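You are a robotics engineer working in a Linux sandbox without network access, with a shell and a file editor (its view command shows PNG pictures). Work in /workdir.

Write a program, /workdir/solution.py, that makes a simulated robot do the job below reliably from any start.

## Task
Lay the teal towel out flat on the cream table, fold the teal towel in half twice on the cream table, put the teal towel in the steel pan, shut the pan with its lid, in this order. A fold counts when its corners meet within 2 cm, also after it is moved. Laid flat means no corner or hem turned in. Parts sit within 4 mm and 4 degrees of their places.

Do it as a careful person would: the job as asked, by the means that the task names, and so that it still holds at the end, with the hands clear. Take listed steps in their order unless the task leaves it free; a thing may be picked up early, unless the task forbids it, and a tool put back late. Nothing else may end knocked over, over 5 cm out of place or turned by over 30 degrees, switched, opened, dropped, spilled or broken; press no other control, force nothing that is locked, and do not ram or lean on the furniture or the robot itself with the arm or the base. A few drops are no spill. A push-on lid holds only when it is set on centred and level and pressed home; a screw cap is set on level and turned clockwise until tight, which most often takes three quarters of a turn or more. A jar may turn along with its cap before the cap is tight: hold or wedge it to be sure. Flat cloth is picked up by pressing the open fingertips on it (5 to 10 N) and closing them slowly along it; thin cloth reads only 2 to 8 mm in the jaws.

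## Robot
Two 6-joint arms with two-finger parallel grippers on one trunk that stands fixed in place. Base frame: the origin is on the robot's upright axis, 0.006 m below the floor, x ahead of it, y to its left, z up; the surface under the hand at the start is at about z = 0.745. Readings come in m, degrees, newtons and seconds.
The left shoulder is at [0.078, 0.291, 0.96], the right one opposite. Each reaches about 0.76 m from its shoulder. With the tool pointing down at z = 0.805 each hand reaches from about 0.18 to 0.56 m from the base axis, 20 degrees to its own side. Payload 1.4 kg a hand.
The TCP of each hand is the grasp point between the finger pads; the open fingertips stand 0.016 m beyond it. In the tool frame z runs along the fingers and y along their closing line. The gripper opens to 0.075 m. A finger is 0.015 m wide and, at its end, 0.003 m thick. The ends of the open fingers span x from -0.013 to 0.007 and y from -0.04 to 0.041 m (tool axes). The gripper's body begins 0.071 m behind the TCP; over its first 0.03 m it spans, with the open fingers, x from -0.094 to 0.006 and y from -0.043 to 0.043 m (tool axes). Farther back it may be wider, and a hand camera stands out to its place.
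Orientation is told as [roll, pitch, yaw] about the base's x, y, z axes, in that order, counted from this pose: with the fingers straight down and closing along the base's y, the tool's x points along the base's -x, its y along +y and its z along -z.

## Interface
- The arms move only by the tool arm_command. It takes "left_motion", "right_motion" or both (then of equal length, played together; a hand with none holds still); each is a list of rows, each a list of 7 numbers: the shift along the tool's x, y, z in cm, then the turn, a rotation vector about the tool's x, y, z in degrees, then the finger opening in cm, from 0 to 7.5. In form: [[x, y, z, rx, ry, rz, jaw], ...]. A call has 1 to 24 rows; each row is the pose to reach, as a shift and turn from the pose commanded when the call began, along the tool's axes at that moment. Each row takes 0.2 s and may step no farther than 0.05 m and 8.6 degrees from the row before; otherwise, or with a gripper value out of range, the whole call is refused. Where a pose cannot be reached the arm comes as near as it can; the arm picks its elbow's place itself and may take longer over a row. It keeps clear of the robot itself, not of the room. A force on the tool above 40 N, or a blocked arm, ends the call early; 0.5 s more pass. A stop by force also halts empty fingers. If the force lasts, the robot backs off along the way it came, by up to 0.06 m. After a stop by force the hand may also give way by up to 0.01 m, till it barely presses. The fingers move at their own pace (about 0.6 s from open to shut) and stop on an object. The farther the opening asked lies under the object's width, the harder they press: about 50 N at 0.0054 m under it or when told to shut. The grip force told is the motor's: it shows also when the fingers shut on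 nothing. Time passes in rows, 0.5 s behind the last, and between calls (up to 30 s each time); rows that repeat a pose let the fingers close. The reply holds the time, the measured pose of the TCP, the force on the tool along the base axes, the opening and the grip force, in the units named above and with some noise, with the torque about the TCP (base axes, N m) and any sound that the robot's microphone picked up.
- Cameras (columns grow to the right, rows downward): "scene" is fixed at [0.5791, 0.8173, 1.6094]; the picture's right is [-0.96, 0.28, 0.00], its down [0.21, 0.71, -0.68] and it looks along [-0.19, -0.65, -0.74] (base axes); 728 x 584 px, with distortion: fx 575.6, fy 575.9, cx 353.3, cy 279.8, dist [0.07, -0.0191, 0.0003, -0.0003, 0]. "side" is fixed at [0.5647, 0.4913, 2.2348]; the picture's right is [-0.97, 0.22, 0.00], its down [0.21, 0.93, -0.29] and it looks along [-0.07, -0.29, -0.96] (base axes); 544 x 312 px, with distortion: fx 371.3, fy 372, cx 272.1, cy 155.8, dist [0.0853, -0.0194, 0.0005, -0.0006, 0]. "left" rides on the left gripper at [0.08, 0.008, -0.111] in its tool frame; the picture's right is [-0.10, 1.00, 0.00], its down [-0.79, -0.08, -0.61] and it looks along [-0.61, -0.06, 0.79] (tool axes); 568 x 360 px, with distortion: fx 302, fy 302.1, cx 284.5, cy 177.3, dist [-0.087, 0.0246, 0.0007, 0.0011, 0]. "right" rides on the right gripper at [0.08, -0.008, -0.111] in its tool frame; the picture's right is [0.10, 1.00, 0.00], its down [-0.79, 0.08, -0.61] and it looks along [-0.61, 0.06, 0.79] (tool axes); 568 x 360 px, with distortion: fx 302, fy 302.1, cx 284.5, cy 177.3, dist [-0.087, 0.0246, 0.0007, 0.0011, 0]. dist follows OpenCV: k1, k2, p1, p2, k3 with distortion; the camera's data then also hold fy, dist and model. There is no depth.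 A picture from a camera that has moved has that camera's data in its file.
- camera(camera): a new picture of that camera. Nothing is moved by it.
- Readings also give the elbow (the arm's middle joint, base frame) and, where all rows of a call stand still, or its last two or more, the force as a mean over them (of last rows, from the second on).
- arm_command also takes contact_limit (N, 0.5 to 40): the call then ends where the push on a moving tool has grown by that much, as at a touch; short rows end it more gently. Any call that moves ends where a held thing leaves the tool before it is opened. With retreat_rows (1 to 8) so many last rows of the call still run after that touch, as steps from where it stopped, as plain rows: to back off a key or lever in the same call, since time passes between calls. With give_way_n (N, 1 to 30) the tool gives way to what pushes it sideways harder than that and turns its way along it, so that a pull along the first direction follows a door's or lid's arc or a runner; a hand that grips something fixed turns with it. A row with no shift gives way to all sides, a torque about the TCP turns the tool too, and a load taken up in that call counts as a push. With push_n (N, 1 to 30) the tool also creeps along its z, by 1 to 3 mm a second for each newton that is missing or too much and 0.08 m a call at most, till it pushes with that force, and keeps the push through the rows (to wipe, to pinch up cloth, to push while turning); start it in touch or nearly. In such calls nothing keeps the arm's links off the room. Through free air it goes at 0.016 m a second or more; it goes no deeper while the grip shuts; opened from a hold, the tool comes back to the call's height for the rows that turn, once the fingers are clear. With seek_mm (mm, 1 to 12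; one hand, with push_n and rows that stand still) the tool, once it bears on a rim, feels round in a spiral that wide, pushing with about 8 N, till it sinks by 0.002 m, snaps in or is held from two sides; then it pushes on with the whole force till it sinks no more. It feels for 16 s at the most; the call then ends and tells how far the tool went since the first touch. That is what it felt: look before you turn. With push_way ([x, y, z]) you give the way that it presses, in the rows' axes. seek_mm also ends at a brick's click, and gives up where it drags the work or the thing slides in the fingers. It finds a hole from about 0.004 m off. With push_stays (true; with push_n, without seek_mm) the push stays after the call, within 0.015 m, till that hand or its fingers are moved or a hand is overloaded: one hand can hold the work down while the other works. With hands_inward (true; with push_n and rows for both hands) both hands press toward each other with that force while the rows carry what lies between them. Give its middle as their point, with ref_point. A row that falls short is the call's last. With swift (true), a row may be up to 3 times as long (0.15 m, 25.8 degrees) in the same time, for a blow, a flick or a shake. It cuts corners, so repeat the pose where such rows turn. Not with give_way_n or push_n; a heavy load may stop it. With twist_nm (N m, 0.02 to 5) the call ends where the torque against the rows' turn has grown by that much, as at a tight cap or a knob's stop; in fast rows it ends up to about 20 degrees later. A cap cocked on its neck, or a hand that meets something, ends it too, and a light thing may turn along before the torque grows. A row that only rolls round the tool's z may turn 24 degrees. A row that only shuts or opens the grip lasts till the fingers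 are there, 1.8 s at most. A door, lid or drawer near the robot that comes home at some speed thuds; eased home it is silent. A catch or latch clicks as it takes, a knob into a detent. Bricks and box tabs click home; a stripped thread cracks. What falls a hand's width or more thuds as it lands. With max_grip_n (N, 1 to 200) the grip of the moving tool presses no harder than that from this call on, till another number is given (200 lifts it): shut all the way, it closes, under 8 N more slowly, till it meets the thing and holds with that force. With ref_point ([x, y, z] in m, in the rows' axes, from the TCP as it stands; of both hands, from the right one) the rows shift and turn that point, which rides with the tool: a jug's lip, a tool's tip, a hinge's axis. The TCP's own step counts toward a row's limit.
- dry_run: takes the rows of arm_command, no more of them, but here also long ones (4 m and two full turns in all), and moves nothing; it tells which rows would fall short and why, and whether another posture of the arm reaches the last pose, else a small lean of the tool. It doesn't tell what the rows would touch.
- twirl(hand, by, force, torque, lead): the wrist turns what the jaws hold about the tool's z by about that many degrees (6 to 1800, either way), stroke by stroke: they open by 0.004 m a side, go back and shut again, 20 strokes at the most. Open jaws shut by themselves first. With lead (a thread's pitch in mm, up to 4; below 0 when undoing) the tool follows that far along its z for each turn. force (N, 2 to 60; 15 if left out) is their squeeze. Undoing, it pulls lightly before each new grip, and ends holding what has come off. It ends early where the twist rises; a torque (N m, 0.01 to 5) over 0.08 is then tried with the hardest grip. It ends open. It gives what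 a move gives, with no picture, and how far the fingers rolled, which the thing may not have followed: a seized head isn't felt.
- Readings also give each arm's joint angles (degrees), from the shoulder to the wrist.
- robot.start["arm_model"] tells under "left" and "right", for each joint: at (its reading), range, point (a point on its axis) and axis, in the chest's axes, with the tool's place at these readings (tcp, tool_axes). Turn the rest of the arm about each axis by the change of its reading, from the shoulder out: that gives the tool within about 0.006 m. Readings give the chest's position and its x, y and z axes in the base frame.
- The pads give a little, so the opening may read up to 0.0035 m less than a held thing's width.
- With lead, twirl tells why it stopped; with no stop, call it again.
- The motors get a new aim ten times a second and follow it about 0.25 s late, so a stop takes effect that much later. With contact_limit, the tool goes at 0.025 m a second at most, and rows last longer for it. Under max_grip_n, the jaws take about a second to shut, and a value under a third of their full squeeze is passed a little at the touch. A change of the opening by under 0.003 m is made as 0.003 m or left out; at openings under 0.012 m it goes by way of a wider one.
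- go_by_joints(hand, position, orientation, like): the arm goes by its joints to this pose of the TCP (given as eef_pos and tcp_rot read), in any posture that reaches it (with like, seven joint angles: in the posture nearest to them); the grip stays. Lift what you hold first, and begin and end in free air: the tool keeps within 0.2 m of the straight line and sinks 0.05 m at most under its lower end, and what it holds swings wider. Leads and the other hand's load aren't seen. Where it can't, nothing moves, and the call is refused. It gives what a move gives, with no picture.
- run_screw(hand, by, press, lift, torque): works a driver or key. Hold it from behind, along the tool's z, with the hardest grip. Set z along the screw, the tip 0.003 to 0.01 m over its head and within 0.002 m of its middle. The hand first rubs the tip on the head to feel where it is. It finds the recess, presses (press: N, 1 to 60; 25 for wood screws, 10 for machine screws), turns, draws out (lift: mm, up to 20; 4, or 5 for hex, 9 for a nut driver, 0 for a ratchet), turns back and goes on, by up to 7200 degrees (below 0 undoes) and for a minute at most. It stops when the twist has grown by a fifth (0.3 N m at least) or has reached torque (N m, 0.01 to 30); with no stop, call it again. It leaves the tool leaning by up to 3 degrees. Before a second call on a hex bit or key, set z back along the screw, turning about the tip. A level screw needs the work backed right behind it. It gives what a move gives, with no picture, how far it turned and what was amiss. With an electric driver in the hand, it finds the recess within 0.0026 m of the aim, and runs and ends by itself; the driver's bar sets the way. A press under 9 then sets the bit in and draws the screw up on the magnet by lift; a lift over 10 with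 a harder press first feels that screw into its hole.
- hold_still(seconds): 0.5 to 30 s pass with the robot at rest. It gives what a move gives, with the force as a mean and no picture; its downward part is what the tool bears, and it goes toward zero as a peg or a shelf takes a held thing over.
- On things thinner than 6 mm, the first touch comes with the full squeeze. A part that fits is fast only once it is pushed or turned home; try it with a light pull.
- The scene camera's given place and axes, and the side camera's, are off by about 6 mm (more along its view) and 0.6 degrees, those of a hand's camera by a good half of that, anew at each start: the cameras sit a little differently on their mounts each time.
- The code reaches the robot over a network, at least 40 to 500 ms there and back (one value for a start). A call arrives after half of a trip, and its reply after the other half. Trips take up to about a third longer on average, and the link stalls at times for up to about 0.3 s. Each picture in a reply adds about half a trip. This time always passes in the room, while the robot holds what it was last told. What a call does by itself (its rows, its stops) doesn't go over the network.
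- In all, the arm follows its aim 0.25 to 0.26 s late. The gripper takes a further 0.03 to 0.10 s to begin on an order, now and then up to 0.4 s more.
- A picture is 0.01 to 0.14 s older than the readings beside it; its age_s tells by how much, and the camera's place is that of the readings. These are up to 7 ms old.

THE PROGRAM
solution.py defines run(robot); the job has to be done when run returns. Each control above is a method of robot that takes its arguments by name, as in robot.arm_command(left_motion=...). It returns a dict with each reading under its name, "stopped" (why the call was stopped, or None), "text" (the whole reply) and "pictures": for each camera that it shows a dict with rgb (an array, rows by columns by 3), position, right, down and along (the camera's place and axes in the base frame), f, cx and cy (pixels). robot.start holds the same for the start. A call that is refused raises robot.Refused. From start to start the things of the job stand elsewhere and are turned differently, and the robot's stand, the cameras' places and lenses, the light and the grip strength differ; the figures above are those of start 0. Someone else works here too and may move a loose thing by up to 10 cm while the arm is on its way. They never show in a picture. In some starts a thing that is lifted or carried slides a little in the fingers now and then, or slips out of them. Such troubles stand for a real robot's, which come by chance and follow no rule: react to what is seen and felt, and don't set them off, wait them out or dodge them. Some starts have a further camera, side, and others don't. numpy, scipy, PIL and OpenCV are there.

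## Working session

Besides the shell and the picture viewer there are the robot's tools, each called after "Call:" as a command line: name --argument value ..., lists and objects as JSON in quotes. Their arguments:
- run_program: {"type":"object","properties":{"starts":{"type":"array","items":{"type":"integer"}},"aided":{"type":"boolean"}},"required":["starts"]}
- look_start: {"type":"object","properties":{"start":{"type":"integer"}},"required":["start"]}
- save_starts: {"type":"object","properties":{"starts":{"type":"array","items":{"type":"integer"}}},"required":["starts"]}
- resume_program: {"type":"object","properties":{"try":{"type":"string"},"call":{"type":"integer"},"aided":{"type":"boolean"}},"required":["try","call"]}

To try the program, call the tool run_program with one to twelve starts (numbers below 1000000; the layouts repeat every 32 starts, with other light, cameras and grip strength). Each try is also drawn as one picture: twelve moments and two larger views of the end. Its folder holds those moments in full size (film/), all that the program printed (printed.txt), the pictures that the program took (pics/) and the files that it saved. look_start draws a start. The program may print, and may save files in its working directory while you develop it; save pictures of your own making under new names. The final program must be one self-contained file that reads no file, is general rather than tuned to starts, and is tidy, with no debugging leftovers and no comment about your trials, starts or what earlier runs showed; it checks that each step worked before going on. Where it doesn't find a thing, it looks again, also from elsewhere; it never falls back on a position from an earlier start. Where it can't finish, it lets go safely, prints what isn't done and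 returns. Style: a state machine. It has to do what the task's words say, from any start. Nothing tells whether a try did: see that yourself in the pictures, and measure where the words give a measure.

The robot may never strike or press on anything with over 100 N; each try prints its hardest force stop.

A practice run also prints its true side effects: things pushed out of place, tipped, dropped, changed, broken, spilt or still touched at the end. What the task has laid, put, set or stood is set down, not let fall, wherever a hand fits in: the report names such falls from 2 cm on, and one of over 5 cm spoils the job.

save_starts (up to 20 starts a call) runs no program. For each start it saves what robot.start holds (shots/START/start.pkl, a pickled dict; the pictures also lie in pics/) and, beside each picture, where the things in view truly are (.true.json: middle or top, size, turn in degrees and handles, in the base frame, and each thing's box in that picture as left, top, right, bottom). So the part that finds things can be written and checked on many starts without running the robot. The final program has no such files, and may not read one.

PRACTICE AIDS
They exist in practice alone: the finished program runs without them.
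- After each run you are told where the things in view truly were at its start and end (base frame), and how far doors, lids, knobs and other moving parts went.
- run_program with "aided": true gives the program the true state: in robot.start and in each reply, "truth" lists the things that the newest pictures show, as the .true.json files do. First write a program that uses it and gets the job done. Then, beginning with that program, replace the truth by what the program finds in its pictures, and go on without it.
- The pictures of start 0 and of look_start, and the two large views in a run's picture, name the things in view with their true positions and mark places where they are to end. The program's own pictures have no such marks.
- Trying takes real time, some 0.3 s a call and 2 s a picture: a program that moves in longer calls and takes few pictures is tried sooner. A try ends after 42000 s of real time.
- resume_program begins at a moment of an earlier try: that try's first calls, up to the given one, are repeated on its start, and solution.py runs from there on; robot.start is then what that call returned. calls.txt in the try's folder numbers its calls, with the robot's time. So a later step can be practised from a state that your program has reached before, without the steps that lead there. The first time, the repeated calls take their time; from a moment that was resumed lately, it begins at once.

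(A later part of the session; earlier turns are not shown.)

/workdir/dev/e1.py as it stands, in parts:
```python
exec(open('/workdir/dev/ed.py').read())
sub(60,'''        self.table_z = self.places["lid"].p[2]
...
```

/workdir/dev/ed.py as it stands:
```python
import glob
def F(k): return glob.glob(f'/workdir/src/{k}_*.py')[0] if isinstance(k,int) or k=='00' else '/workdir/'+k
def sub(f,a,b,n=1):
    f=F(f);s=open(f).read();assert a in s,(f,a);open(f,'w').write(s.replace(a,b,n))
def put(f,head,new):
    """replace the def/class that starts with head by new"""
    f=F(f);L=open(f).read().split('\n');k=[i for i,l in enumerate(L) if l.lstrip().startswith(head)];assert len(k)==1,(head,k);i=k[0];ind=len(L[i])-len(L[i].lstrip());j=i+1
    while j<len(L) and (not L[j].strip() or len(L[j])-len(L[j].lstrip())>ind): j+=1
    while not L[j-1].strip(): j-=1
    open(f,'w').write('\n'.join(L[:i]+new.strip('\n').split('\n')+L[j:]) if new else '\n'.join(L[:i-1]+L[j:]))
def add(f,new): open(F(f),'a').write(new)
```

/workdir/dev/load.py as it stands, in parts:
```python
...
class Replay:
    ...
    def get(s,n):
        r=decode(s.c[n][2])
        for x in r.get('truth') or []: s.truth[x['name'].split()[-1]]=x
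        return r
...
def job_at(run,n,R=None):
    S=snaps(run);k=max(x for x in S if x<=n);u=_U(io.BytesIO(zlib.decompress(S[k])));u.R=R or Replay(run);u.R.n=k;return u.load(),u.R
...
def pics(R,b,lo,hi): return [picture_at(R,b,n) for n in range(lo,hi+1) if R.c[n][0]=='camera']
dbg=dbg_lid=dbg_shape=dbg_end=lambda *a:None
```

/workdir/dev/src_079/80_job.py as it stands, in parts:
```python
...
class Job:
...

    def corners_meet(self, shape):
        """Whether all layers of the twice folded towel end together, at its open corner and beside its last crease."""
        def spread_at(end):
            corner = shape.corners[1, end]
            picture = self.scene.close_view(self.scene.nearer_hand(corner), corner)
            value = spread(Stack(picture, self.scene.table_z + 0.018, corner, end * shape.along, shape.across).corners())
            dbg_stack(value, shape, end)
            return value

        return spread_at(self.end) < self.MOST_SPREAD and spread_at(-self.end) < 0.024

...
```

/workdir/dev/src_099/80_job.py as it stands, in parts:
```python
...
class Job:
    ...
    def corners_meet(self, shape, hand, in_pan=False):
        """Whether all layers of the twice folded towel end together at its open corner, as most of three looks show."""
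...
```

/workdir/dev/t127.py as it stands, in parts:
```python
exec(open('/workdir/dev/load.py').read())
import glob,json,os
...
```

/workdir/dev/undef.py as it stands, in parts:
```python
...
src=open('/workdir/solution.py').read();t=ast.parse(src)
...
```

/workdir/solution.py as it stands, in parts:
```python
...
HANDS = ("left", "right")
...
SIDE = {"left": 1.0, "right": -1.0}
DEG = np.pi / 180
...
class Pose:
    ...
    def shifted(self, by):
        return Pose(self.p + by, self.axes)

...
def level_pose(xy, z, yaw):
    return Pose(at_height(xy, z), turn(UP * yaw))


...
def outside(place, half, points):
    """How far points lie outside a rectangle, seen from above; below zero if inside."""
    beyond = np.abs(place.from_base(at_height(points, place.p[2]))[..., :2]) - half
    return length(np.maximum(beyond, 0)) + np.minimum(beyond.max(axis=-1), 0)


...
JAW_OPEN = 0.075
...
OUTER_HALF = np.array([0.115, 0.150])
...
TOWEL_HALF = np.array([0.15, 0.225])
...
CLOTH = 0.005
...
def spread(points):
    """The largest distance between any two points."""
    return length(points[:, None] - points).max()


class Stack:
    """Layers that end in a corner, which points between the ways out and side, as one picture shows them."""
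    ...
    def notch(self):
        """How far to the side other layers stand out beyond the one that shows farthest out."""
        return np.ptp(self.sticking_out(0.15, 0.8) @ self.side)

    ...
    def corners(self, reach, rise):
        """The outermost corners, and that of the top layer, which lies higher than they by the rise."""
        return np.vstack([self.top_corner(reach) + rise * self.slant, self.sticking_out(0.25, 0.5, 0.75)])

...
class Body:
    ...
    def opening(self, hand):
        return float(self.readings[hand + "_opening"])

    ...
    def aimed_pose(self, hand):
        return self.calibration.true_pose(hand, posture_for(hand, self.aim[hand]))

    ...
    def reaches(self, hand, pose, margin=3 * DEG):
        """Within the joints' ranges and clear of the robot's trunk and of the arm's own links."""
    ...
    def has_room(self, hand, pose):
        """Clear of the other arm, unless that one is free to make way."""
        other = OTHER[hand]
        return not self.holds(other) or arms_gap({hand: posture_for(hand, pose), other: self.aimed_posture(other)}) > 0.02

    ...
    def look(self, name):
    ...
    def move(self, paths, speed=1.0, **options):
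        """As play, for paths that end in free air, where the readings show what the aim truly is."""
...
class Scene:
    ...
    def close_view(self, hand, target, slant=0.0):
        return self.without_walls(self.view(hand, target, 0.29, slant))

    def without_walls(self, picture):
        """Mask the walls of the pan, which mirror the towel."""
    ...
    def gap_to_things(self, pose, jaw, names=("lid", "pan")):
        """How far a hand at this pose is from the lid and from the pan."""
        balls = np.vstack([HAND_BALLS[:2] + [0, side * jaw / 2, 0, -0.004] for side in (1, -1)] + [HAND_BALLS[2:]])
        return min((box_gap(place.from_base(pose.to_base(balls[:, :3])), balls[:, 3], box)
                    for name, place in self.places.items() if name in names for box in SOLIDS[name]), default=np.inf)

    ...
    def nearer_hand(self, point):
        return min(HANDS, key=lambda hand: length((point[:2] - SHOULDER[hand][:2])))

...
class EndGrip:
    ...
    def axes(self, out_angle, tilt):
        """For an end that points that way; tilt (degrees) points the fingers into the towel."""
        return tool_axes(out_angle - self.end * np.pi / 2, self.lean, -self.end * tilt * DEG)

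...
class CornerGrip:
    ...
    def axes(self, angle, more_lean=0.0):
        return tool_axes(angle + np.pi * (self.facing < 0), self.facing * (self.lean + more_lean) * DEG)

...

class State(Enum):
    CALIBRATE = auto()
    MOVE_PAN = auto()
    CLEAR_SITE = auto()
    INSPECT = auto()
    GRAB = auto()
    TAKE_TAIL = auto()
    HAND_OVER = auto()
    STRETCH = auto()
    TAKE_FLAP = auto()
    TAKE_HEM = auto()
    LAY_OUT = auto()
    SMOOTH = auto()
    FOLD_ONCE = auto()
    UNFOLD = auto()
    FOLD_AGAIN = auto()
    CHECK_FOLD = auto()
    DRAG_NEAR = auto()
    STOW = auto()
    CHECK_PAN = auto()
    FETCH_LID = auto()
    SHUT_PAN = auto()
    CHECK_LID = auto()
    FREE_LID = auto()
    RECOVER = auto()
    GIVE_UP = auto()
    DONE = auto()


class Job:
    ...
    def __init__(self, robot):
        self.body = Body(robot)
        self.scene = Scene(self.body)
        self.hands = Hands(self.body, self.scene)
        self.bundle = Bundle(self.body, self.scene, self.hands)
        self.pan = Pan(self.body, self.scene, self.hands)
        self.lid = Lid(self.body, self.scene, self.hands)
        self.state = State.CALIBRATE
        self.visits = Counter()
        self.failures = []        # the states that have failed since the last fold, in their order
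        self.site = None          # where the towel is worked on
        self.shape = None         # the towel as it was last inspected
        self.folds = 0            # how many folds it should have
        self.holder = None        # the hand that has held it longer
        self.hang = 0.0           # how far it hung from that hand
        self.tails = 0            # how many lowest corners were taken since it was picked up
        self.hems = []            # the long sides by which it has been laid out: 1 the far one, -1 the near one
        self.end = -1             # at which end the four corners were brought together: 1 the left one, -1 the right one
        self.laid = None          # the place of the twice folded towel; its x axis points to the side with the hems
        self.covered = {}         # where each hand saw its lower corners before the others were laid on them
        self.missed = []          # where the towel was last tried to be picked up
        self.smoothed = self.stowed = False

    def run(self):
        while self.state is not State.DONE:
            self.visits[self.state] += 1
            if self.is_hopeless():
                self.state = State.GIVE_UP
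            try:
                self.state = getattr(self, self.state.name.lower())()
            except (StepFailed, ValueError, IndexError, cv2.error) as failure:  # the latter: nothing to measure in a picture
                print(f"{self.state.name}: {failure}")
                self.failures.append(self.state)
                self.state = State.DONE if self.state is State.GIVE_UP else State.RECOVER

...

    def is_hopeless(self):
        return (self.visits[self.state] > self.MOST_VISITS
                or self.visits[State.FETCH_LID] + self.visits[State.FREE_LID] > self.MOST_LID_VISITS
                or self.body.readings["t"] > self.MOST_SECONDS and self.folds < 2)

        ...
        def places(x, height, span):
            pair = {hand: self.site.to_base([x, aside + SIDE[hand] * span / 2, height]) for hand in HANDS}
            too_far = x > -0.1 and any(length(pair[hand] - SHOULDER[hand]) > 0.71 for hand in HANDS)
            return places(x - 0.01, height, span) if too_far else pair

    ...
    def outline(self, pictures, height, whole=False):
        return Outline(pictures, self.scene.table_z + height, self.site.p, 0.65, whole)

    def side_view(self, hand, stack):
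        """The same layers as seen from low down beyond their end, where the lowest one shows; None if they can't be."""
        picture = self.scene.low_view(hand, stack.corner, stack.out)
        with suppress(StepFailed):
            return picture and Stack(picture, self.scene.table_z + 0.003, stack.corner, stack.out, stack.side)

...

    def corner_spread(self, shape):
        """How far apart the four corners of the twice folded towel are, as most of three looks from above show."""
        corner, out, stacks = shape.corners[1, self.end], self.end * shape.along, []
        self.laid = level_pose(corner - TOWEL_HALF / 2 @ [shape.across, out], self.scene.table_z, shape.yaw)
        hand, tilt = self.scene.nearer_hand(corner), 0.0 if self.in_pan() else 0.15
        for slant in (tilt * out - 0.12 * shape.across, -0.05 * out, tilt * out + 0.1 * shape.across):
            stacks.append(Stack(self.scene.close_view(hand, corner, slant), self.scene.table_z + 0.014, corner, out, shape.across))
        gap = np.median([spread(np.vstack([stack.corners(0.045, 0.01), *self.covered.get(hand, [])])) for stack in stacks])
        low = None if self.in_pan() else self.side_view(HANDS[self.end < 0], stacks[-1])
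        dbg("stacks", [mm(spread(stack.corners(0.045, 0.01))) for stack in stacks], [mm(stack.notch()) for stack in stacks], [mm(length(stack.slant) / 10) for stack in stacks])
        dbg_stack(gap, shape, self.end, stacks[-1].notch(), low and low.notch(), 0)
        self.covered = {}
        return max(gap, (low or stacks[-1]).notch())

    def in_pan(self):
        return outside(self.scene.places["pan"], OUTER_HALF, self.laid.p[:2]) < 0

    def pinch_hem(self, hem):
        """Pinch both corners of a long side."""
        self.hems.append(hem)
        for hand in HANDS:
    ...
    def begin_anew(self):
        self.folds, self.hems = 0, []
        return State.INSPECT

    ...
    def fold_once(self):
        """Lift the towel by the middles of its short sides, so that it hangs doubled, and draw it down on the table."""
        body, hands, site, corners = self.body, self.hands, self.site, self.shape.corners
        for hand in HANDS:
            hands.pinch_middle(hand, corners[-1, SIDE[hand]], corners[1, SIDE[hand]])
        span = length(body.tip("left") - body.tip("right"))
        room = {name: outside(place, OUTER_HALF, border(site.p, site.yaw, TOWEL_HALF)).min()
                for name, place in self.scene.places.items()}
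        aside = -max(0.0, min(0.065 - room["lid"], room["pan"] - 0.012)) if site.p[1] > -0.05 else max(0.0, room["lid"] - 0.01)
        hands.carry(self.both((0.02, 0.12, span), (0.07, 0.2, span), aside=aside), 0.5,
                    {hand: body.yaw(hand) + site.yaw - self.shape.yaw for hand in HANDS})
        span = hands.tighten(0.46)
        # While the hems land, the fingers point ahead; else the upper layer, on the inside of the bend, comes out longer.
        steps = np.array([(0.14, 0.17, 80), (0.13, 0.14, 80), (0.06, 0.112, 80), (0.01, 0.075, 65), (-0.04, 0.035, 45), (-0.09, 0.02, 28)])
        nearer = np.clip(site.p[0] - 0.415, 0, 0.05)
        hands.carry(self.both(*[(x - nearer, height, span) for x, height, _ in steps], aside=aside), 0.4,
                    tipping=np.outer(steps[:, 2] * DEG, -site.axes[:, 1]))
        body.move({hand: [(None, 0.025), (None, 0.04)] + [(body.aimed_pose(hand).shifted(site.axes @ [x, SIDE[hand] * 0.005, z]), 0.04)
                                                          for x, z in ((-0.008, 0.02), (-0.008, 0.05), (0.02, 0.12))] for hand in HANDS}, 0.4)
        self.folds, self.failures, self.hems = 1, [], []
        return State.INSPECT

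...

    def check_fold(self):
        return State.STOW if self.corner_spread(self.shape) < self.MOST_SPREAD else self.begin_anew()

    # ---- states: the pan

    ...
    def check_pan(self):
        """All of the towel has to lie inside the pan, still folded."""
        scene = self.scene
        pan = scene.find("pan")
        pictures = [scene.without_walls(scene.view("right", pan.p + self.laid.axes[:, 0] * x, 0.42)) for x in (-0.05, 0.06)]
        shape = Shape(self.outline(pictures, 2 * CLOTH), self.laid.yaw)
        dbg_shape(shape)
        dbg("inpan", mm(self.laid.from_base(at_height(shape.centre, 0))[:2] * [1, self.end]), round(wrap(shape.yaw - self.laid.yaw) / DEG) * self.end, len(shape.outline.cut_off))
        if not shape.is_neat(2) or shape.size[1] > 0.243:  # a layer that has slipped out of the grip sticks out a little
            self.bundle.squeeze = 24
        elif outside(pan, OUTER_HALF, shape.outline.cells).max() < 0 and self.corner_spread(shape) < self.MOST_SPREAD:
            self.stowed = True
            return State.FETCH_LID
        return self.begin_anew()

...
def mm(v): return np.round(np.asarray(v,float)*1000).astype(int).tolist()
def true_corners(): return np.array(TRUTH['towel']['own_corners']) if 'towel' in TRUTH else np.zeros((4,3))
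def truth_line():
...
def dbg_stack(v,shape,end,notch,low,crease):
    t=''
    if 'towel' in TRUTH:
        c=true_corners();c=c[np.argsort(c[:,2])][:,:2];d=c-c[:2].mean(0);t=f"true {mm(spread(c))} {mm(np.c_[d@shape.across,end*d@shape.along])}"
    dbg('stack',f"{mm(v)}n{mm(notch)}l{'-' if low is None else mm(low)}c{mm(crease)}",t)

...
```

```bash
cd /workdir && cat dev/build.sh; grep -n "dbg\|true_corners\|\bmm(" src/*.py | cut -c1-110; cat src/72_bundle.py
```

```text
#!/bin/bash
cd /workdir; cat src/*.py > solution.py
if [ -n "$1" ]; then cat dev/harness.py "$@" >> solution.py; fi
python3 -m py_compile solution.py && echo built
python3 /workdir/dev/undef.py
src/30_rigid.py:206:    dbg("knob", scores[level, row, column], at_height(grid[row, column], heights[level]))
src/70_cloth.py:259:            dbg("took 2", self.body.opening(hand), swept)
src/72_bundle.py:104:        dbg_end("took", grip, place)
src/72_bundle.py:121:        dbg_end("off", grip, goal)
src/72_bundle.py:132:        dbg("laid", self.body.opening(grip.hand))
src/74_pan.py:63:        dbg("wall", body.opening(hand), mm(start.p), mm(end.p - start.p))
src/75_lid.py:145:        dbg_lid("in_hand", place, share, guess)
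src/75_lid.py:260:                dbg_rel(f"rub {mm([x, y])}", sunk, seat)
src/75_lid.py:266:        dbg_rel("slid", sunk, seat)
src/75_lid.py:299:        dbg_rel("glass", glass - self.scene.table_z, seat)
src/75_lid.py:306:            dbg_rel("felt", sunk, seat)
src/80_job.py:109:        dbg_pair(above.corner, out, side, offset, low and low.notch())
src/80_job.py:123:        dbg("stacks", [mm(spread(stack.corners(0.045, 0.01))) for stack in stacks], [mm(stac
src/80_job.py:124:        dbg_stack(gap, shape, self.end, stacks[-1].notch(), low and low.notch(), 0)
src/80_job.py:152:                dbg("hang", mm(drop), mm(tip - true_corners()[true_corners()[:, 2].argmin()]
src/80_job.py:199:        dbg_shape(shape)
src/80_job.py:297:        dbg("span", span)
src/80_job.py:328:        dbg("contrast", np.array([contrast(h) for h in HANDS], float))
src/80_job.py:343:        dbg("span", span)
src/80_job.py:426:        dbg_held(hand, out)
src/80_job.py:443:        dbg("fold2", hand, round(grip.lean / DEG), tilt, mm(target), "shift", mm([(target - 
src/80_job.py:445:        dbg_held(hand, out)
src/80_job.py:463:        dbg("drag", grip, mm(goal.p - self.laid.p), round(goal.yaw / DEG))
src/80_job.py:476:        dbg("stow", grip, mm(goal.p), round(goal.yaw / DEG), round(bundle.landing(grip, goal
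src/80_job.py:489:        dbg_end("off", grip, goal)
src/80_job.py:499:        dbg_shape(shape)
src/80_job.py:500:        dbg("inpan", mm(self.laid.from_base(at_height(shape.centre, 0))[:2] * [1, self.end])
src/80_job.py:536:        dbg_final()


# ---------------------------------------------------------------- handling the twice folded towel

@dataclass
class CornerGrip:
    """The fingers squeeze the open corner from both sides, which lines its layers up and keeps them together.

    The x axis of the towel's place points to the hems; the corner is at the left end (1) or at the right one (-1).
    """
    hand: str
    end: int
    facing: int  # 1 if the hand faces the way in which the corner points, else -1
    lean: float  # degrees

    def angle(self, place):
        return place.yaw + self.end * np.pi / 4

    def corner(self, place):
        return place.to_base(np.r_[TOWEL_HALF / 2 * [1, self.end], 0])

    def axes(self, angle, more_lean=0.0):
        return tool_axes(angle + np.pi * (self.facing < 0), self.facing * (self.lean + more_lean) * DEG)

    def pose(self, place, depth=0.028):
        """The open fingertips stand just beside the towel; on its edges they would miss the lowest layer."""
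        return tip_pose(self.corner(place) - at_height(depth * heading(self.angle(place)), 0), self.axes(self.angle(place)))

    def dragged(self, place, distance, aside):
        """Where the towel ends if the corner is drawn at that angle from its diagonal; it swings in behind."""
        way = bearing(self.corner(place) - place.p) + aside
        turned = level_pose(place.p, place.p[2], place.yaw + aside * (1 - np.exp(-distance / 0.25)))
        return turned.shifted(self.corner(place) - self.corner(turned) + at_height(distance * heading(way), 0))


class Bundle:
    """Carrying the twice folded towel."""

    # The fingertips on their way down to a place: across, along, height, and their twist in degrees.
    # The towel trails in over the rim, and the last pull goes across; else a corner would stay tucked under.
    LANDING = np.array([(0.015, -0.13, 0.3, 10), (0.015, -0.13, 0.17, 10), (-0.005, -0.06, 0.142, 10), (-0.04, 0.02, 0.11, 15),
                        (-0.014, 0.045, 0.085, 18), (0.03, 0.071, 0.055, 11), (0.06, 0.092, 0.015, 0)])
    LIFTING = np.array([(0.052, 0.08, 0.06), (0.025, 0.05, 0.15), (0, 0.02, 0.28)])
    FULL, RELEASE_JAW, DRAG_DEPTH = 0.009, 0.06, 0.053

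    def __init__(self, body, scene, hands):
        self.body, self.scene, self.hands = body, scene, hands
        self.squeeze = 15  # newtons, no more than it takes: a hard grip leaves the corner crumpled

    def grips(self, hand, end, place):
        """The most upright grip that can be made facing either way."""
        for facing in (1, -1):
            options = (CornerGrip(hand, end, facing, lean) for lean in sorted(range(-15, 31, 5), key=abs))
            yield from itertools.islice((grip for grip in options if self.hands.fits(hand, grip.pose(place), JAW_OPEN)), 1)

    def poses(self, grip, place, rows, lean=0):
        return [self.body.reaching_pose(grip.hand, place.to_base([x, grip.end * y, z]),
                                        grip.axes(grip.angle(place) + grip.end * twist * DEG, lean))
                for x, y, z, twist in rows]

    def landing(self, grip, goal):
        """How far the hand has to depart from the best way of laying the towel down there, and its poses."""
        for lean in sorted(range(-50, 51, 5), key=abs):
            with suppress(StepFailed):
                last = self.poses(grip, goal, self.LANDING[-1:], lean)[0]
                if self.scene.gap_to_things(last.shifted(-0.012 * UP), self.RELEASE_JAW) > 0.004:
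                    departure = length(turn_vector(grip.pose(goal).axes.T @ last.axes)) / DEG
                    return departure + abs(grip.lean), self.poses(grip, goal, [self.LANDING[0], *refined(self.LANDING)], lean)
        return np.inf, None

    def stower(self):
        return self.scene.nearer_hand(self.scene.places["pan"].p)

    def plan(self, grips):
        """The best of these grips, the place in the pan, and the poses that lay the towel there; None if none will do."""
        pan = self.scene.places["pan"]
        goals = [level_pose(pan.p, pan.p[2], pan.yaw + half_turn) for half_turn in (0, np.pi)]
        options = [(*self.landing(grip, goal), grip, goal) for grip, goal in itertools.product(grips, goals)]
        cost, poses, grip, goal = min(options, key=lambda option: option[0], default=(np.inf,) * 4)
        return (grip, goal, poses) if cost < 75 else None

    def plan_drag(self, end, place):
        """The grip with which a hand draws the towel to where the stower can take it, and the place where it ends."""
        stower, options = self.stower(), []
        grips = [grip for hand in (OTHER[stower], stower) for grip in self.grips(hand, end, place)]
        for grip, distance, aside in itertools.product(grips, np.arange(0.05, 0.36, 0.02), np.arange(-60, 61, 15) * DEG):
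            goal = grip.dragged(place, distance, aside)
            room = self.scene.room_at(border(goal.p, goal.yaw, TOWEL_HALF / 2)).min()
            if room > 0.005 and self.hands.fits(grip.hand, grip.pose(goal, self.DRAG_DEPTH), 0.025):
                cost = distance + 0.05 * abs(aside) + 8 * max(0.0, 0.025 - room)
                options += [(cost - 5 * spare, grip, goal, grip.dragged(place, distance - spare, aside)) for spare in (0.03, 0.012, 0)]
        for _, grip, goal, short in sorted(options, key=lambda option: option[0]):
            if all(self.plan(self.grips(stower, end, near)) for near in (short, goal)):
                return grip, goal
        raise StepFailed("the folded towel lies out of reach")

    def take(self, grip, place):
        """Get hold of all four layers; gives the towel's place as seen from close by."""
        hands, out, expected = self.hands, heading(grip.angle(place)), grip.corner(place)[:2]
        self.body.travel({OTHER[grip.hand]: rest_posture(OTHER[grip.hand], 30 * DEG)})
        corner = hands.hover(grip.hand, grip.pose(place), 2.5 * CLOTH, walls=False).square_corner(out, expected)
        place = place.shifted(at_height(corner - expected, 0))
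        hands.press(grip.hand, [(grip.pose(place), jaw) for jaw in np.linspace(JAW_OPEN, 0, 13)], (4, 10), self.squeeze)
        dbg_end("took", grip, place)
        return place

    def let_go(self, grip):
        """Open the fingers, and pat down the ridge that they have made."""
        body, hand = self.body, grip.hand
        self.hands.put_down({hand: np.zeros(2)}, 0.015, self.RELEASE_JAW)
        over = body.aimed_pose(hand)
        pat = over.shifted(at_height(-0.008 * grip.facing * heading(body.yaw(hand)), self.scene.table_z + 0.012 - over.to_base(TIP)[2]))
        body.move({hand: [(pose, 0.02) for pose in (over, over, pat, pat, pat, over)]}, 0.3)

    def drag(self, grip, place, goal):
        """Draw the towel along under the fingertips, which moves all its layers alike."""
        start, end = (grip.pose(spot, self.DRAG_DEPTH).shifted(UP * 0.002) for spot in (place, goal))
        self.body.travel({OTHER[grip.hand]: rest_posture(OTHER[grip.hand], 30 * DEG)})
        self.body.go_to(grip.hand, start.shifted(UP * 0.06), 0.025)
        self.hands.guide({grip.hand: [start.towards(end, share) for share in (0, *np.linspace(0, 1, 8), 1)] + [end.shifted(UP * 0.09)]}, 0.25)
        dbg_end("off", grip, goal)

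    def lift(self, grip, place, over):
        """Raise the towel from its place, and swing it to that pose."""
        hand = grip.hand
        self.hands.carry({hand: place.to_base(self.LIFTING * [1, grip.end, 1])}, 0.4)
        postures = np.linspace(self.body.aimed_posture(hand), posture_for(hand, over), 10)[1:]
        self.hands.guide({hand: [forward(hand, posture)[0] for posture in postures]}, 0.4)

    def lay(self, grip, poses):
        self.hands.guide({grip.hand: poses}, 0.4)
        dbg("laid", self.body.opening(grip.hand))
        self.let_go(grip)
```

```bash
cd /workdir && cat > /tmp/e.py <<'E'
exec(open('/workdir/dev/ed.py').read())
put(80,'def corner_spread(','''
    def corner_spread(self, shape):
        """How far apart the four corners of the twice folded towel are, as most of three looks from above show."""
        corner, out, stacks = shape.corners[1, self.end], self.end * shape.along, []
        self.laid = level_pose(corner - TOWEL_HALF / 2 @ [shape.across, out], self.scene.table_z, shape.yaw)
        hand, tilt = self.scene.nearer_hand(corner), 0.0 if self.in_pan() else 0.15
        for slant in (tilt * out - 0.12 * shape.across, -0.05 * out, tilt * out + 0.1 * shape.across):
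            stacks.append(Stack(self.scene.close_view(hand, corner, slant), self.scene.table_z + 0.014, corner, out, shape.across))
        gap = np.median([spread(np.vstack([stack.corners(0.045, 0.01), *self.covered.get(hand, [])])) for stack in stacks])
        self.covered, last = {}, stacks[-1]
        dbg("stacks", [mm(spread(stack.corners(0.045, 0.01))) for stack in stacks], [mm(stack.notch()) for stack in stacks], mm(outside(self.scene.places["pan"], OUTER_HALF, last.corner)))
        if not self.in_pan():
            self.overhang = (self.side_view(HANDS[self.end < 0], last) or last).notch()
            dbg_stack(gap, shape, self.end, last.notch(), self.overhang, 0)
            return max(gap, self.overhang)
        # The walls hide the tip of a corner that touches them, and bar the view under a top layer that covers the others.
        at_wall = outside(self.scene.places["pan"], OUTER_HALF, last.corner) > -0.013
        dbg_stack(gap, shape, self.end, last.notch(), None, 0)
        return max(gap + (0.004 if at_wall else 0.0007), last.notch(), self.overhang + 0.0085 if gap < 0.0128 else 0.0)
''')
sub(80,'''        self.missed = []  ''','''        self.overhang = 0.0       # how far the upper layers stood out over the lowest one on the table
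        self.missed = []  ''')
put(80,'def check_fold(','''
    def check_fold(self):
        return State.STOW if self.corners_meet(self.shape) else self.begin_anew()
''')
sub(80,"self.corner_spread(shape) < self.MOST_SPREAD:","self.corners_meet(shape):")
sub(80,'''    def in_pan(self):''','''    def corners_meet(self, shape):
        gap = self.corner_spread(shape)
        self.report(f"the corners lie within {1000 * gap:.0f} mm")
        return gap < self.MOST_SPREAD

    def in_pan(self):''')
sub(80,'''                print(f"{self.state.name}: {failure}")''','''                self.report(failure)''')
sub(80,'''    def is_hopeless(self):''','''    def report(self, news):
        print(f"{self.body.readings['t']:.0f} s, {self.state.name}: {news}")

    def is_hopeless(self):''')
sub(80,'''            self.bundle.squeeze = 24
''','''            self.report("the towel has come unfolded")
            self.bundle.squeeze = 24
''')
sub('dev/build.sh','''if [ -n "$1" ]; then cat dev/harness.py "$@" >> solution.py; fi''','''if [ -n "$1" ]; then cat dev/harness.py "$@" >> solution.py; else sed -i -E '/^ *dbg(_[a-z]+)?\\(/d' solution.py; fi''')
E
python3 /tmp/e.py; dev/build.sh; grep -c "" solution.py; grep -n "dbg\|truth\|mm(" solution.py; awk '{if(length($0)>140)a++; if(length($0)>130)b++; if(length($0)>120)c++} END{print a,b,c}' solution.py
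cat > /tmp/t.py <<'E'
exec(open('/workdir/dev/load.py').read())
out=[]
for a in "118_90:428 118_94:725 119_212:398 120_108:428 118_73:334 120_102:1065 119_95:310 118_88:646 119_97:374 119_99:787 120_105:894 119_96:648 120_73:690 119_98:853 120_205:334".split():
    run,n=a.split(':');run=run.replace('_','_start');job,R=job_at(run,int(n));p=pics(R,job.body,int(n)-1,int(n))[-1];S=job.scene;ac=job.laid.axes[:2,0];o=job.end*job.laid.axes[:2,1]
    st=Stack(S.without_walls(p),S.table_z+.014,job.laid.p[:2]+TOWEL_HALF/2@[ac,o],o,ac);T=R.truth['pan']
    out.append((a,round(1000*outside(S.places['pan'],OUTER_HALF,st.corner)),round(1000*outside(level_pose(T['centre'],0,T['yaw']*DEG),OUTER_HALF,np.array(R.truth['towel']['own_corners'])).max())))
print(out)
E
python3 /tmp/t.py
```

```text
built
undefined set() set() unused set()
2738
3 19 78
[('118_90:428', -28, -30), ('118_94:725', -38, -37), ('119_212:398', -37, -34), ('120_108:428', -40, -37), ('118_73:334', -14, -15), ('120_102:1065', -42, -39), ('119_95:310', -25, -23), ('118_88:646', -34, -38), ('119_97:374', -44, -44), ('119_99:787', -46, -45), ('120_105:894', -18, -17), ('119_96:648', -34, -30), ('120_73:690', -9, -8), ('119_98:853', -27, -25), ('120_205:334', -30, -30)]
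```

```bash
cd /workdir && awk 'length($0)>120{print FILENAME":"FNR":"$0}' src/*.py | grep -v ": *dbg" | sed -E 's/^src\/([0-9]+)_[a-z]+\.py/\1/' | awk -F: 'length($0)-length($1)-length($2)-2>125' ; grep -n "#" solution.py | grep -v -- "----" | cut -d'#' -f2- | cut -c1-130 | head -70
```

```text
32:39:        _, top, _, (column, row) = cv2.minMaxLoc(cv2.blur(counts, (2 * TABLE_HALF[::-1] / cell).round().astype(int).tolist()))
35:52:        return tip + sum(normal * np.percentile(band @ normal, 99) / 2 for normal in (out + leftward(out), out - leftward(out)))
35:120:    seen, known = (np.float32(np.where(sample(p.towel, p.project(grid)) > 0.5, 1, -1.0 * (sample(p.hidden, p.project(grid), 1.0) == 0)))
40:82:                                  + [robust((p.project(tip, self.mount(p.name)) - pixel) / 1.5, scale) for p, tip, pixel in tips])
60:46:        options = [q for q in self.viewpoints(hand, target, (distance, 1.25 * distance)) if body.has_room(hand, forward(hand, q)[0])]
60:70:            if self.gap_to_things(pose, JAW_OPEN) > 0.015 and all(body.reaches(hand, p) and body.has_room(hand, p) for p in way):
70:36:        return corner + self.end * leftward(out) * self.HELD_FROM_CORNER + out * (9 * (min(opening, 0.005) - 0.0037) - 0.03 * self.lean)
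70:72:        return any(self.fits(hand, tip_pose(point, tool_axes(yaw, lean * DEG)), self.PINCH_JAW) for lean in range(-32, 41, 8))
70:102:        self.press(hand, [(grip, jaw) for jaw in np.linspace(self.PINCH_JAW, 0, 9)], (8 * firmness(grip), 14 * firmness(grip)))
70:174:            parted = body.play({hand: [(body.aimed_pose(hand).shifted(SIDE[hand] * 0.007 * unit(aimed)), None)] for hand in HANDS})
70:196:        body.move({hand: [(path[-1][0].shifted(UP * rise), last_jaw) for rise in (0.02, 0.1)] for hand, path in paths.items()}, 0.6)
72:41:    LANDING = np.array([(0.015, -0.13, 0.3, 10), (0.015, -0.13, 0.17, 10), (-0.005, -0.06, 0.142, 10), (-0.04, 0.02, 0.11, 15),
72:68:                    return departure + abs(grip.lean), self.poses(grip, goal, [self.LANDING[0], *refined(self.LANDING)], lean)
72:91:                options += [(cost - 5 * spare, grip, goal, grip.dragged(place, distance - spare, aside)) for spare in (0.03, 0.012, 0)]
72:112:        pat = over.shifted(at_height(-0.008 * grip.facing * heading(body.yaw(hand)), self.scene.table_z + 0.012 - over.to_base(TIP)[2]))
72:120:        self.hands.guide({grip.hand: [start.towards(end, share) for share in (0, *np.linspace(0, 1, 8), 1)] + [end.shifted(UP * 0.09)]}, 0.25)
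74:50:        pulls = [ends for ends in pulls if all(self.body.reaches(hand, pose.shifted(UP * rise)) for pose in ends for rise in (0, 0.05))]
75:38:                found[hand, yaw, lean] = max(lean, -2 * lean) * DEG + 0.5 * sway + 0.1 * roll + 20 * max(0.0, 0.04 - deck_gap(pose))
75:45:                 for (hand, yaw, lean), cost in here.items() for flip in (0, 180) if (hand, (yaw + flip) % 360, lean) in there]
75:161:            pose = level_pose(start.p + share * (goal.p - start.p), self.scene.table_z + height, start.yaw + share * twist) @ grip
75:293:        ways = [way for way in (1, -1) if room_by_deck(seat @ level_pose((0, -way * self.SHORT), 0, 0)) > min(0.01, room_by_deck(seat))]
75:295:                    key=lambda place: min(slack(posture_for(hand, place @ self.held.inverse())), 20 * self.gap_to_robot(place)))
80:124:            stacks.append(Stack(self.scene.close_view(hand, corner, slant), self.scene.table_z + 0.014, corner, out, shape.across))
80:268:        hands.carry({hand: [body.tip(hand) + UP * 0.05] + [at_height(start + 0.13 * way, site.p[2] + z) for z in (0.36, 0.57)]},
80:325:        self.hands.carry(self.both((-0.13 + ahead / 2, 0.25, span), (-0.03 + ahead, 0.18, span), (0.14 + ahead, 0.04, span), aside=aside))
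80:339:            return sum(hem_contrast(p, site.p[2] + 1.5 * CLOTH, tips[hand] + 0.14 * way, tips[hand] + 0.24 * way) for p in pictures)
80:369:        spots = {side: {hand: shape.corners[side, SIDE[hand]] - 0.022 * (side * shape.across + SIDE[hand] * shape.along) for hand in HANDS}
80:373:        self.hands.smooth(spots[side], {hand: 0.035 * side * shape.across + 0.012 * SIDE[hand] * shape.along for hand in HANDS})
80:386:        aside = -max(0.0, min(0.065 - room["lid"], room["pan"] - 0.012)) if site.p[1] > -0.05 else max(0.0, room["lid"] - 0.01)
80:391:        steps = np.array([(0.14, 0.17, 80), (0.13, 0.14, 80), (0.06, 0.112, 80), (0.01, 0.075, 65), (-0.04, 0.035, 45), (-0.09, 0.02, 28)])
80:395:        body.move({hand: [(None, 0.025), (None, 0.04)] + [(body.aimed_pose(hand).shifted(site.axes @ [x, SIDE[hand] * 0.005, z]), 0.04)
80:396:                                                          for x, z in ((-0.008, 0.02), (-0.008, 0.05), (0.02, 0.12))] for hand in HANDS}, 0.4)
80:422:                    options += [(cost + (tilt + 40) ** 2 / 35 + 12 * (taker != stower), grip, out, inward, corner, tilt, taker)
80:425:            place = level_pose(corner + TOWEL_HALF / 2 @ [inward, out] + 0.015 * unit(corner - SHOULDER[taker][:2]), self.scene.table_z, bearing(-inward))
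 A posture: swing of the arm, shoulder, elbow, wrist pitch, wrist sway, roll.
 Balls (x, y, z, radius) that fill the hand, in the tool's axes.
 Boxes that fill the things: the lid's glass and knob, and the pan's four walls.
 The joints after the swing, for an arm that is drawn in and looks ahead.
 How far beyond the edge the outer finger is, and the opening. It is narrow, so that no hump gets between the fingers.
 openings: of a sure pinch, of a wad
 each hand's yaw, from the way in which its corner points
 1 if the hand faces the way in which the corner points, else -1
 degrees
 The fingertips on their way down to a place: across, along, height, and their twist in degrees.
 The towel trails in over the rim, and the last pull goes across; else a corner would stay tucked under.
 newtons, no more than it takes: a hard grip leaves the corner crumpled
 from the nearer shoulder
 how far from its seat the lid is first set on the pan
 the lid's pose in the hand
 where it lay when it was picked up
 how often in a row it has been moved aside
 between corners, after the first and after the second fold
 the states that have failed since the last fold, in their order
 where the towel is worked on
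 the towel as it was last inspected
 how many folds it should have
 the hand that has held it longer
 how far it hung from that hand
 how many lowest corners were taken since it was picked up
 the long sides by which it has been laid out: 1 the far one, -1 the near one
 at which end the four corners were brought together: 1 the left one, -1 the right one
 the place of the twice folded towel; its x axis points to the side with the hems
 where each hand saw its lower corners before the others were laid on them
 how far the upper layers stood out over the lowest one on the table
 where the towel was last tried to be picked up
 the latter: nothing to measure in a picture
 The walls hide the tip of a corner that touches them, and bar the view under a top layer that covers the others.
 While the hems land, the fingers point ahead; else the upper layer, on the inside of the bend, comes out longer.
 The last of the way goes by this hand's own camera, which errs as its fingers do.
 a layer that has slipped out of the grip sticks out a little
```

```bash
cd /workdir && cat > dev/wrap.py <<'E'
import ast,glob,io,tokenize,re
W=120
def step(src,skip):
    L=src.split('\n');toks=list(tokenize.generate_tokens(io.StringIO(src).readline));stack=[];cands={};prev=None;opens={}
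    for t in toks:
        r,c=t.start
        if prev and prev.end[0]==r and prev.end[1]<c and t.type not in(tokenize.COMMENT,tokenize.NEWLINE,tokenize.NL):
            kind={'for':0,'if':0.5,'else':1,'or':1,'and':1.2,'+':3,'-':3,'@':6}.get(t.string)
            if prev.string==',': kind=1.5 if not(stack and stack[-1][2]) else None
            elif prev.string in('=','+=','return',':','in','if','else','<','>'): kind=None
            if kind is not None: cands.setdefault(r,[]).append((c,kind,len(stack),stack[-1][1]+1 if stack else None))
        if t.string in('for','lambda') and stack: stack[-1][2]=True
        if t.string in('in',':') and stack: stack[-1][2]=False
        if t.type==tokenize.OP and t.string in'([{': stack.append([r,c,False])
        if t.type==tokenize.OP and t.string in')]}': stack.pop()
        if t.type in(tokenize.NL,tokenize.NEWLINE): opens[r]=[s[1] for s in stack if s[0]==r]
        prev=t
    for i,l in enumerate(L):
        if len(l)<=W or l in skip or l.lstrip().startswith('dbg'): continue
        best=[]
        for c,kind,depth,ind in cands.get(i+1,[]):
            if any(o>=c for o in opens.get(i+1,[])) or '  #' in l: continue
            a,b=l[:c].rstrip(),l[c:]
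            if ind is None:
                m=re.match(r' *(return |if |[\w., \[\]]+ \+?= )',l)
                if not m or opens.get(i+1) or c<=m.end(): continue
                ind=m.end()+1;a=a[:m.end()]+'('+a[m.end():];b=b[:-1]+'):' if b.endswith(':') else b+')';depth=.9
            b=' '*ind+b
            if len(a)<=W and len(b)<len(l)-4: best.append((depth*4+kind+abs(len(a)-len(b))/40+(20 if len(b)>W else 0),a,b))
        if not best: skip.add(l);continue
        L[i:i+1]=min(best)[1:];return '\n'.join(L)
for f in sorted(glob.glob('/workdir/src/*.py')):
    s0=s=open(f).read();skip=set()
    while (n:=step(s,skip)): s=n
    assert ast.dump(ast.parse(s))==ast.dump(ast.parse(s0)),f
    open(f,'w').write(s)
    for l in skip: print(f[13:15],l)
E
cp -r src /tmp/src_before; python3 dev/wrap.py; dev/build.sh; diff -r /tmp/src_before src | grep '^>' | cut -c3- | sed -n 1,150p | awk '{match($0,/^ */); if (RLENGTH>52) print prev"\n"$0; prev=$0}'
```

```text
30     """For a level grid of 2 mm cells: by how much a disc of the knob's size is darker and greyer than all sides of it."""
35         """With whole, only the largest patch counts. With beside, the pan's place, what its walls mirror is left out."""
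37         """Where the top layer's two edges meet, no farther in than that; each shows as a step up from its own shadow."""
60         """These pictures and, until one shows the towel, more: of the inside of the pan, then of the rest of the table."""
70     # How far beyond the edge the outer finger is, and the opening. It is narrow, so that no hump gets between the fingers.
70         """Bring the open hand over a grip, and see the towel from there, with or without what shows on the pan's walls."""
72         """The best of these grips, the place in the pan, and the poses that lay the towel there; None if none will do."""
75         """The stroke that takes the lid back to a place from which it has crept away, as it does under a leaning hand."""
75         """From short of its seat, rub the lid sideways until its lip sinks between the long walls; then slide it along."""
80         # The walls hide the tip of a corner that touches them, and bar the view under a top layer that covers the others.
80             except (StepFailed, ValueError, IndexError, cv2.error) as failure:  # the latter: nothing to measure in a picture
80         if not shape.is_neat(2) or shape.size[1] > 0.243:  # a layer that has slipped out of the grip sticks out a little
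80         """Ways for both hands from steps of (x on the site, height, span between the hands), no farther than they reach."""
80         self.end = -1             # at which end the four corners were brought together: 1 the left one, -1 the right one
80         # While the hems land, the fingers point ahead; else the upper layer, on the inside of the bend, comes out longer.
built
undefined set() set() unused set()
            if self.gap_to_things(pose, JAW_OPEN) > 0.015 and all(body.reaches(hand, p) and body.has_room(hand, p)
                                                                  for p in way):
        for grip, distance, aside in itertools.product(grips, np.arange(0.05, 0.36, 0.02),
                                                       np.arange(-60, 61, 15) * DEG):
        body.move({hand: [(None, 0.025), (None, 0.04)] + [(body.aimed_pose(hand).shifted(site.axes
                                                                                         @ [x, SIDE[hand] * 0.005, z]),
                                                                                         @ [x, SIDE[hand] * 0.005, z]),
                                                           0.04)
                                                           0.04)
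                                                          for x, z in ((-0.008, 0.02), (-0.008, 0.05), (0.02, 0.12))]
            seen = self.outline([scene.without_walls(body.look(hand))], 1.6 * CLOTH).corner(-out - inward,
                                                                                            target, 0.035)
```

```bash
cd /workdir && cat > /tmp/e.py <<'E'
exec(open('/workdir/dev/ed.py').read())
import re
sub(30,"For a level grid of 2 mm cells: by how much a disc of the knob's size is darker and greyer than all sides of it.","For a level grid of 2 mm cells: how much darker and greyer a disc of the knob's size is than all round it.")
sub(35,"With whole, only the largest patch counts. With beside, the pan's place, what its walls mirror is left out.","With whole, only the largest patch counts. With beside, the pan's place, what it mirrors is left out.")
sub(37,"Where the top layer's two edges meet, no farther in than that; each shows as a step up from its own shadow.","Where the top layer's edges meet, no farther in than that; each shows as a step up from its shadow.")
sub(60,"These pictures and, until one shows the towel, more: of the inside of the pan, then of the rest of the table.","These pictures and, until one shows the towel, more: of the pan, then of the rest of the table.")
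sub(70,"How far beyond the edge the outer finger is, and the opening. It is narrow, so that no hump gets between the fingers.","How far beyond the edge the outer finger is, and the opening: a narrow one, so that no hump gets into it.")
sub(70,"Bring the open hand over a grip, and see the towel from there, with or without what shows on the pan's walls.","Bring the open hand over a grip and see the towel from there, with or without the pan's walls.")
sub(72,"The best of these grips, the place in the pan, and the poses that lay the towel there; None if none will do.","The best of these grips, the place in the pan and the poses that lay the towel there, or None.")
sub(75,"The stroke that takes the lid back to a place from which it has crept away, as it does under a leaning hand.","The stroke that takes the lid back to a place from which it has crept, as under a leaning hand.")
sub(75,"From short of its seat, rub the lid sideways until its lip sinks between the long walls; then slide it along.","Short of its seat, rub the lid sideways until its lip sinks between the long walls; then slide it on.")
sub(80,"The walls hide the tip of a corner that touches them, and bar the view under a top layer that covers the others.","The walls hide the tip of a corner that touches them, and bar the view under a top layer that covers all.")
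sub(80,"            except (StepFailed, ValueError, IndexError, cv2.error) as failure:  # the latter: nothing to measure in a picture\n","            except (StepFailed, *NOTHING_TO_MEASURE) as failure:\n")
sub(80,"class State(Enum):","NOTHING_TO_MEASURE = (ValueError, IndexError, cv2.error)  # raised where a picture lacks what is measured in it\n\n\nclass State(Enum):")
sub(80,"  # a layer that has slipped out of the grip sticks out a little","  # a layer that has slipped sticks out a little")
sub(80,"Ways for both hands from steps of (x on the site, height, span between the hands), no farther than they reach.","Ways for both hands from steps of (x on the site, height, span between them), as far as they reach.")
sub(80,"at which end the four corners were brought together: 1 the left one, -1 the right one","the end at which the four corners meet: 1 the left one, -1 the right one")
sub(80,"While the hems land, the fingers point ahead; else the upper layer, on the inside of the bend, comes out longer.","While the hems land, the fingers point ahead; else the upper layer, inside the bend, comes out longer.")
s=open(F(80)).read()
a=s.index("        body.move({hand: [(None, 0.025), (None, 0.04)]");b=s.index("        self.folds, self.failures, self.hems = 1")
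s=s[:a]+'''        aways = {hand: [(body.aimed_pose(hand).shifted(site.axes @ [x, SIDE[hand] * 0.005, z]), 0.04)
                        for x, z in ((-0.008, 0.02), (-0.008, 0.05), (0.02, 0.12))] for hand in HANDS}
        body.move({hand: [(None, 0.025), (None, 0.04)] + aways[hand] for hand in HANDS}, 0.4)
'''+s[b:]
s=re.sub(r"seen = self.outline\(\[scene.without_walls\(body.look\(hand\)\)\], 1.6 \* CLOTH\).corner\(-out - inward,\s+target, 0.035\)","outline = self.outline([scene.without_walls(body.look(hand))], 1.6 * CLOTH)\n            seen = outline.corner(-out - inward, target, 0.035)",s)
open(F(80),'w').write(s)
s=open(F(60)).read()
s=re.sub(r"if self.gap_to_things\(pose, JAW_OPEN\) > 0.015 and all\(body.reaches\(hand, p\) and body.has_room\(hand, p\)\s+for p in way\):","if (self.gap_to_things(pose, JAW_OPEN) > 0.015\n                    and all(body.reaches(hand, p) and body.has_room(hand, p) for p in way)):",s)
open(F(60),'w').write(s)
E
python3 /tmp/e.py; python3 dev/wrap.py; dev/build.sh; python3 -m pyflakes solution.py 2>&1 | head; awk 'length($0)>120' solution.py | wc -l; grep -n -i "trial\|start [0-9]\|run [0-9]\|debug\|truth\|open(" solution.py | head; cp -r src dev/src_124; cp solution.py dev/solution_124.py
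```

```text
built
undefined set() set() unused set()
python3.13: No module named pyflakes
0
```

```bash
cd /workdir && cat dev/harness.py | cut -c1-220
```

```text
# ======== development harness (not part of the final program)
import pickle as _pk, sys as _sys, time as _time, traceback as _tb
np.set_printoptions(precision=3, suppress=True, linewidth=220)
TRUTH = {}
class Logged:
    def __init__(s, robot):
        s.r = robot; s.start = robot.start; s.Refused = robot.Refused; s.n = 0; s.t = 0
        s.f = open('calls.pkl', 'wb'); s.keep('start', {}, robot.start)
    def keep(s, name, kw, r):
        for x in r.get('truth') or []: TRUTH[x['name'].split()[-1]] = x
        s.t = r.get('t', s.t)
        c = dict(r); c['pictures'] = {k: dict(v, rgb=cv2.imencode('.png', v['rgb'])[1]) for k, v in r.get('pictures', {}).items()}
        _pk.dump((name, kw, c), s.f); s.f.flush()
        if r.get('stopped') and 'as was asked' not in r['stopped'] and not ('push_n' in kw and 'left the tool' in r['stopped']): print('   STOP', s.n, r['stopped'].split(';')[0][11:100])
        for k in r:
            if any(w in k for w in ('sound', 'short', 'heard', 'note')): print('   NOTE', s.n, k, r[k])
    def __getattr__(s, name):
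        def call(**kw):
            s.n += 1; r = getattr(s.r, name)(**kw); s.keep(name, kw, r); return r
        return call
def logged(fn):
    def go(robot):
        global ROBOT
        out = _sys.stdout; _sys.stdout = open('log.txt', 'w', buffering=1); t0 = _time.time()
        try:
            ROBOT = Logged(robot); fn(ROBOT)
        except Exception:
            _tb.print_exc(file=_sys.stdout); out.write(_tb.format_exc()[-300:])
        finally:
            print('real', round(_time.time() - t0), 'cpu', round(_time.process_time())); _sys.stdout = out
    return go
```

```bash
cd /workdir && dev/build.sh && cmp solution.py dev/solution_124.py && echo same-clean; ls runs | tail -1; df -h /workdir | tail -1
```

```text
built
undefined set() set() unused set()
same-clean
123_start9
/dev/vda        252G   31G   51G  38% /
```

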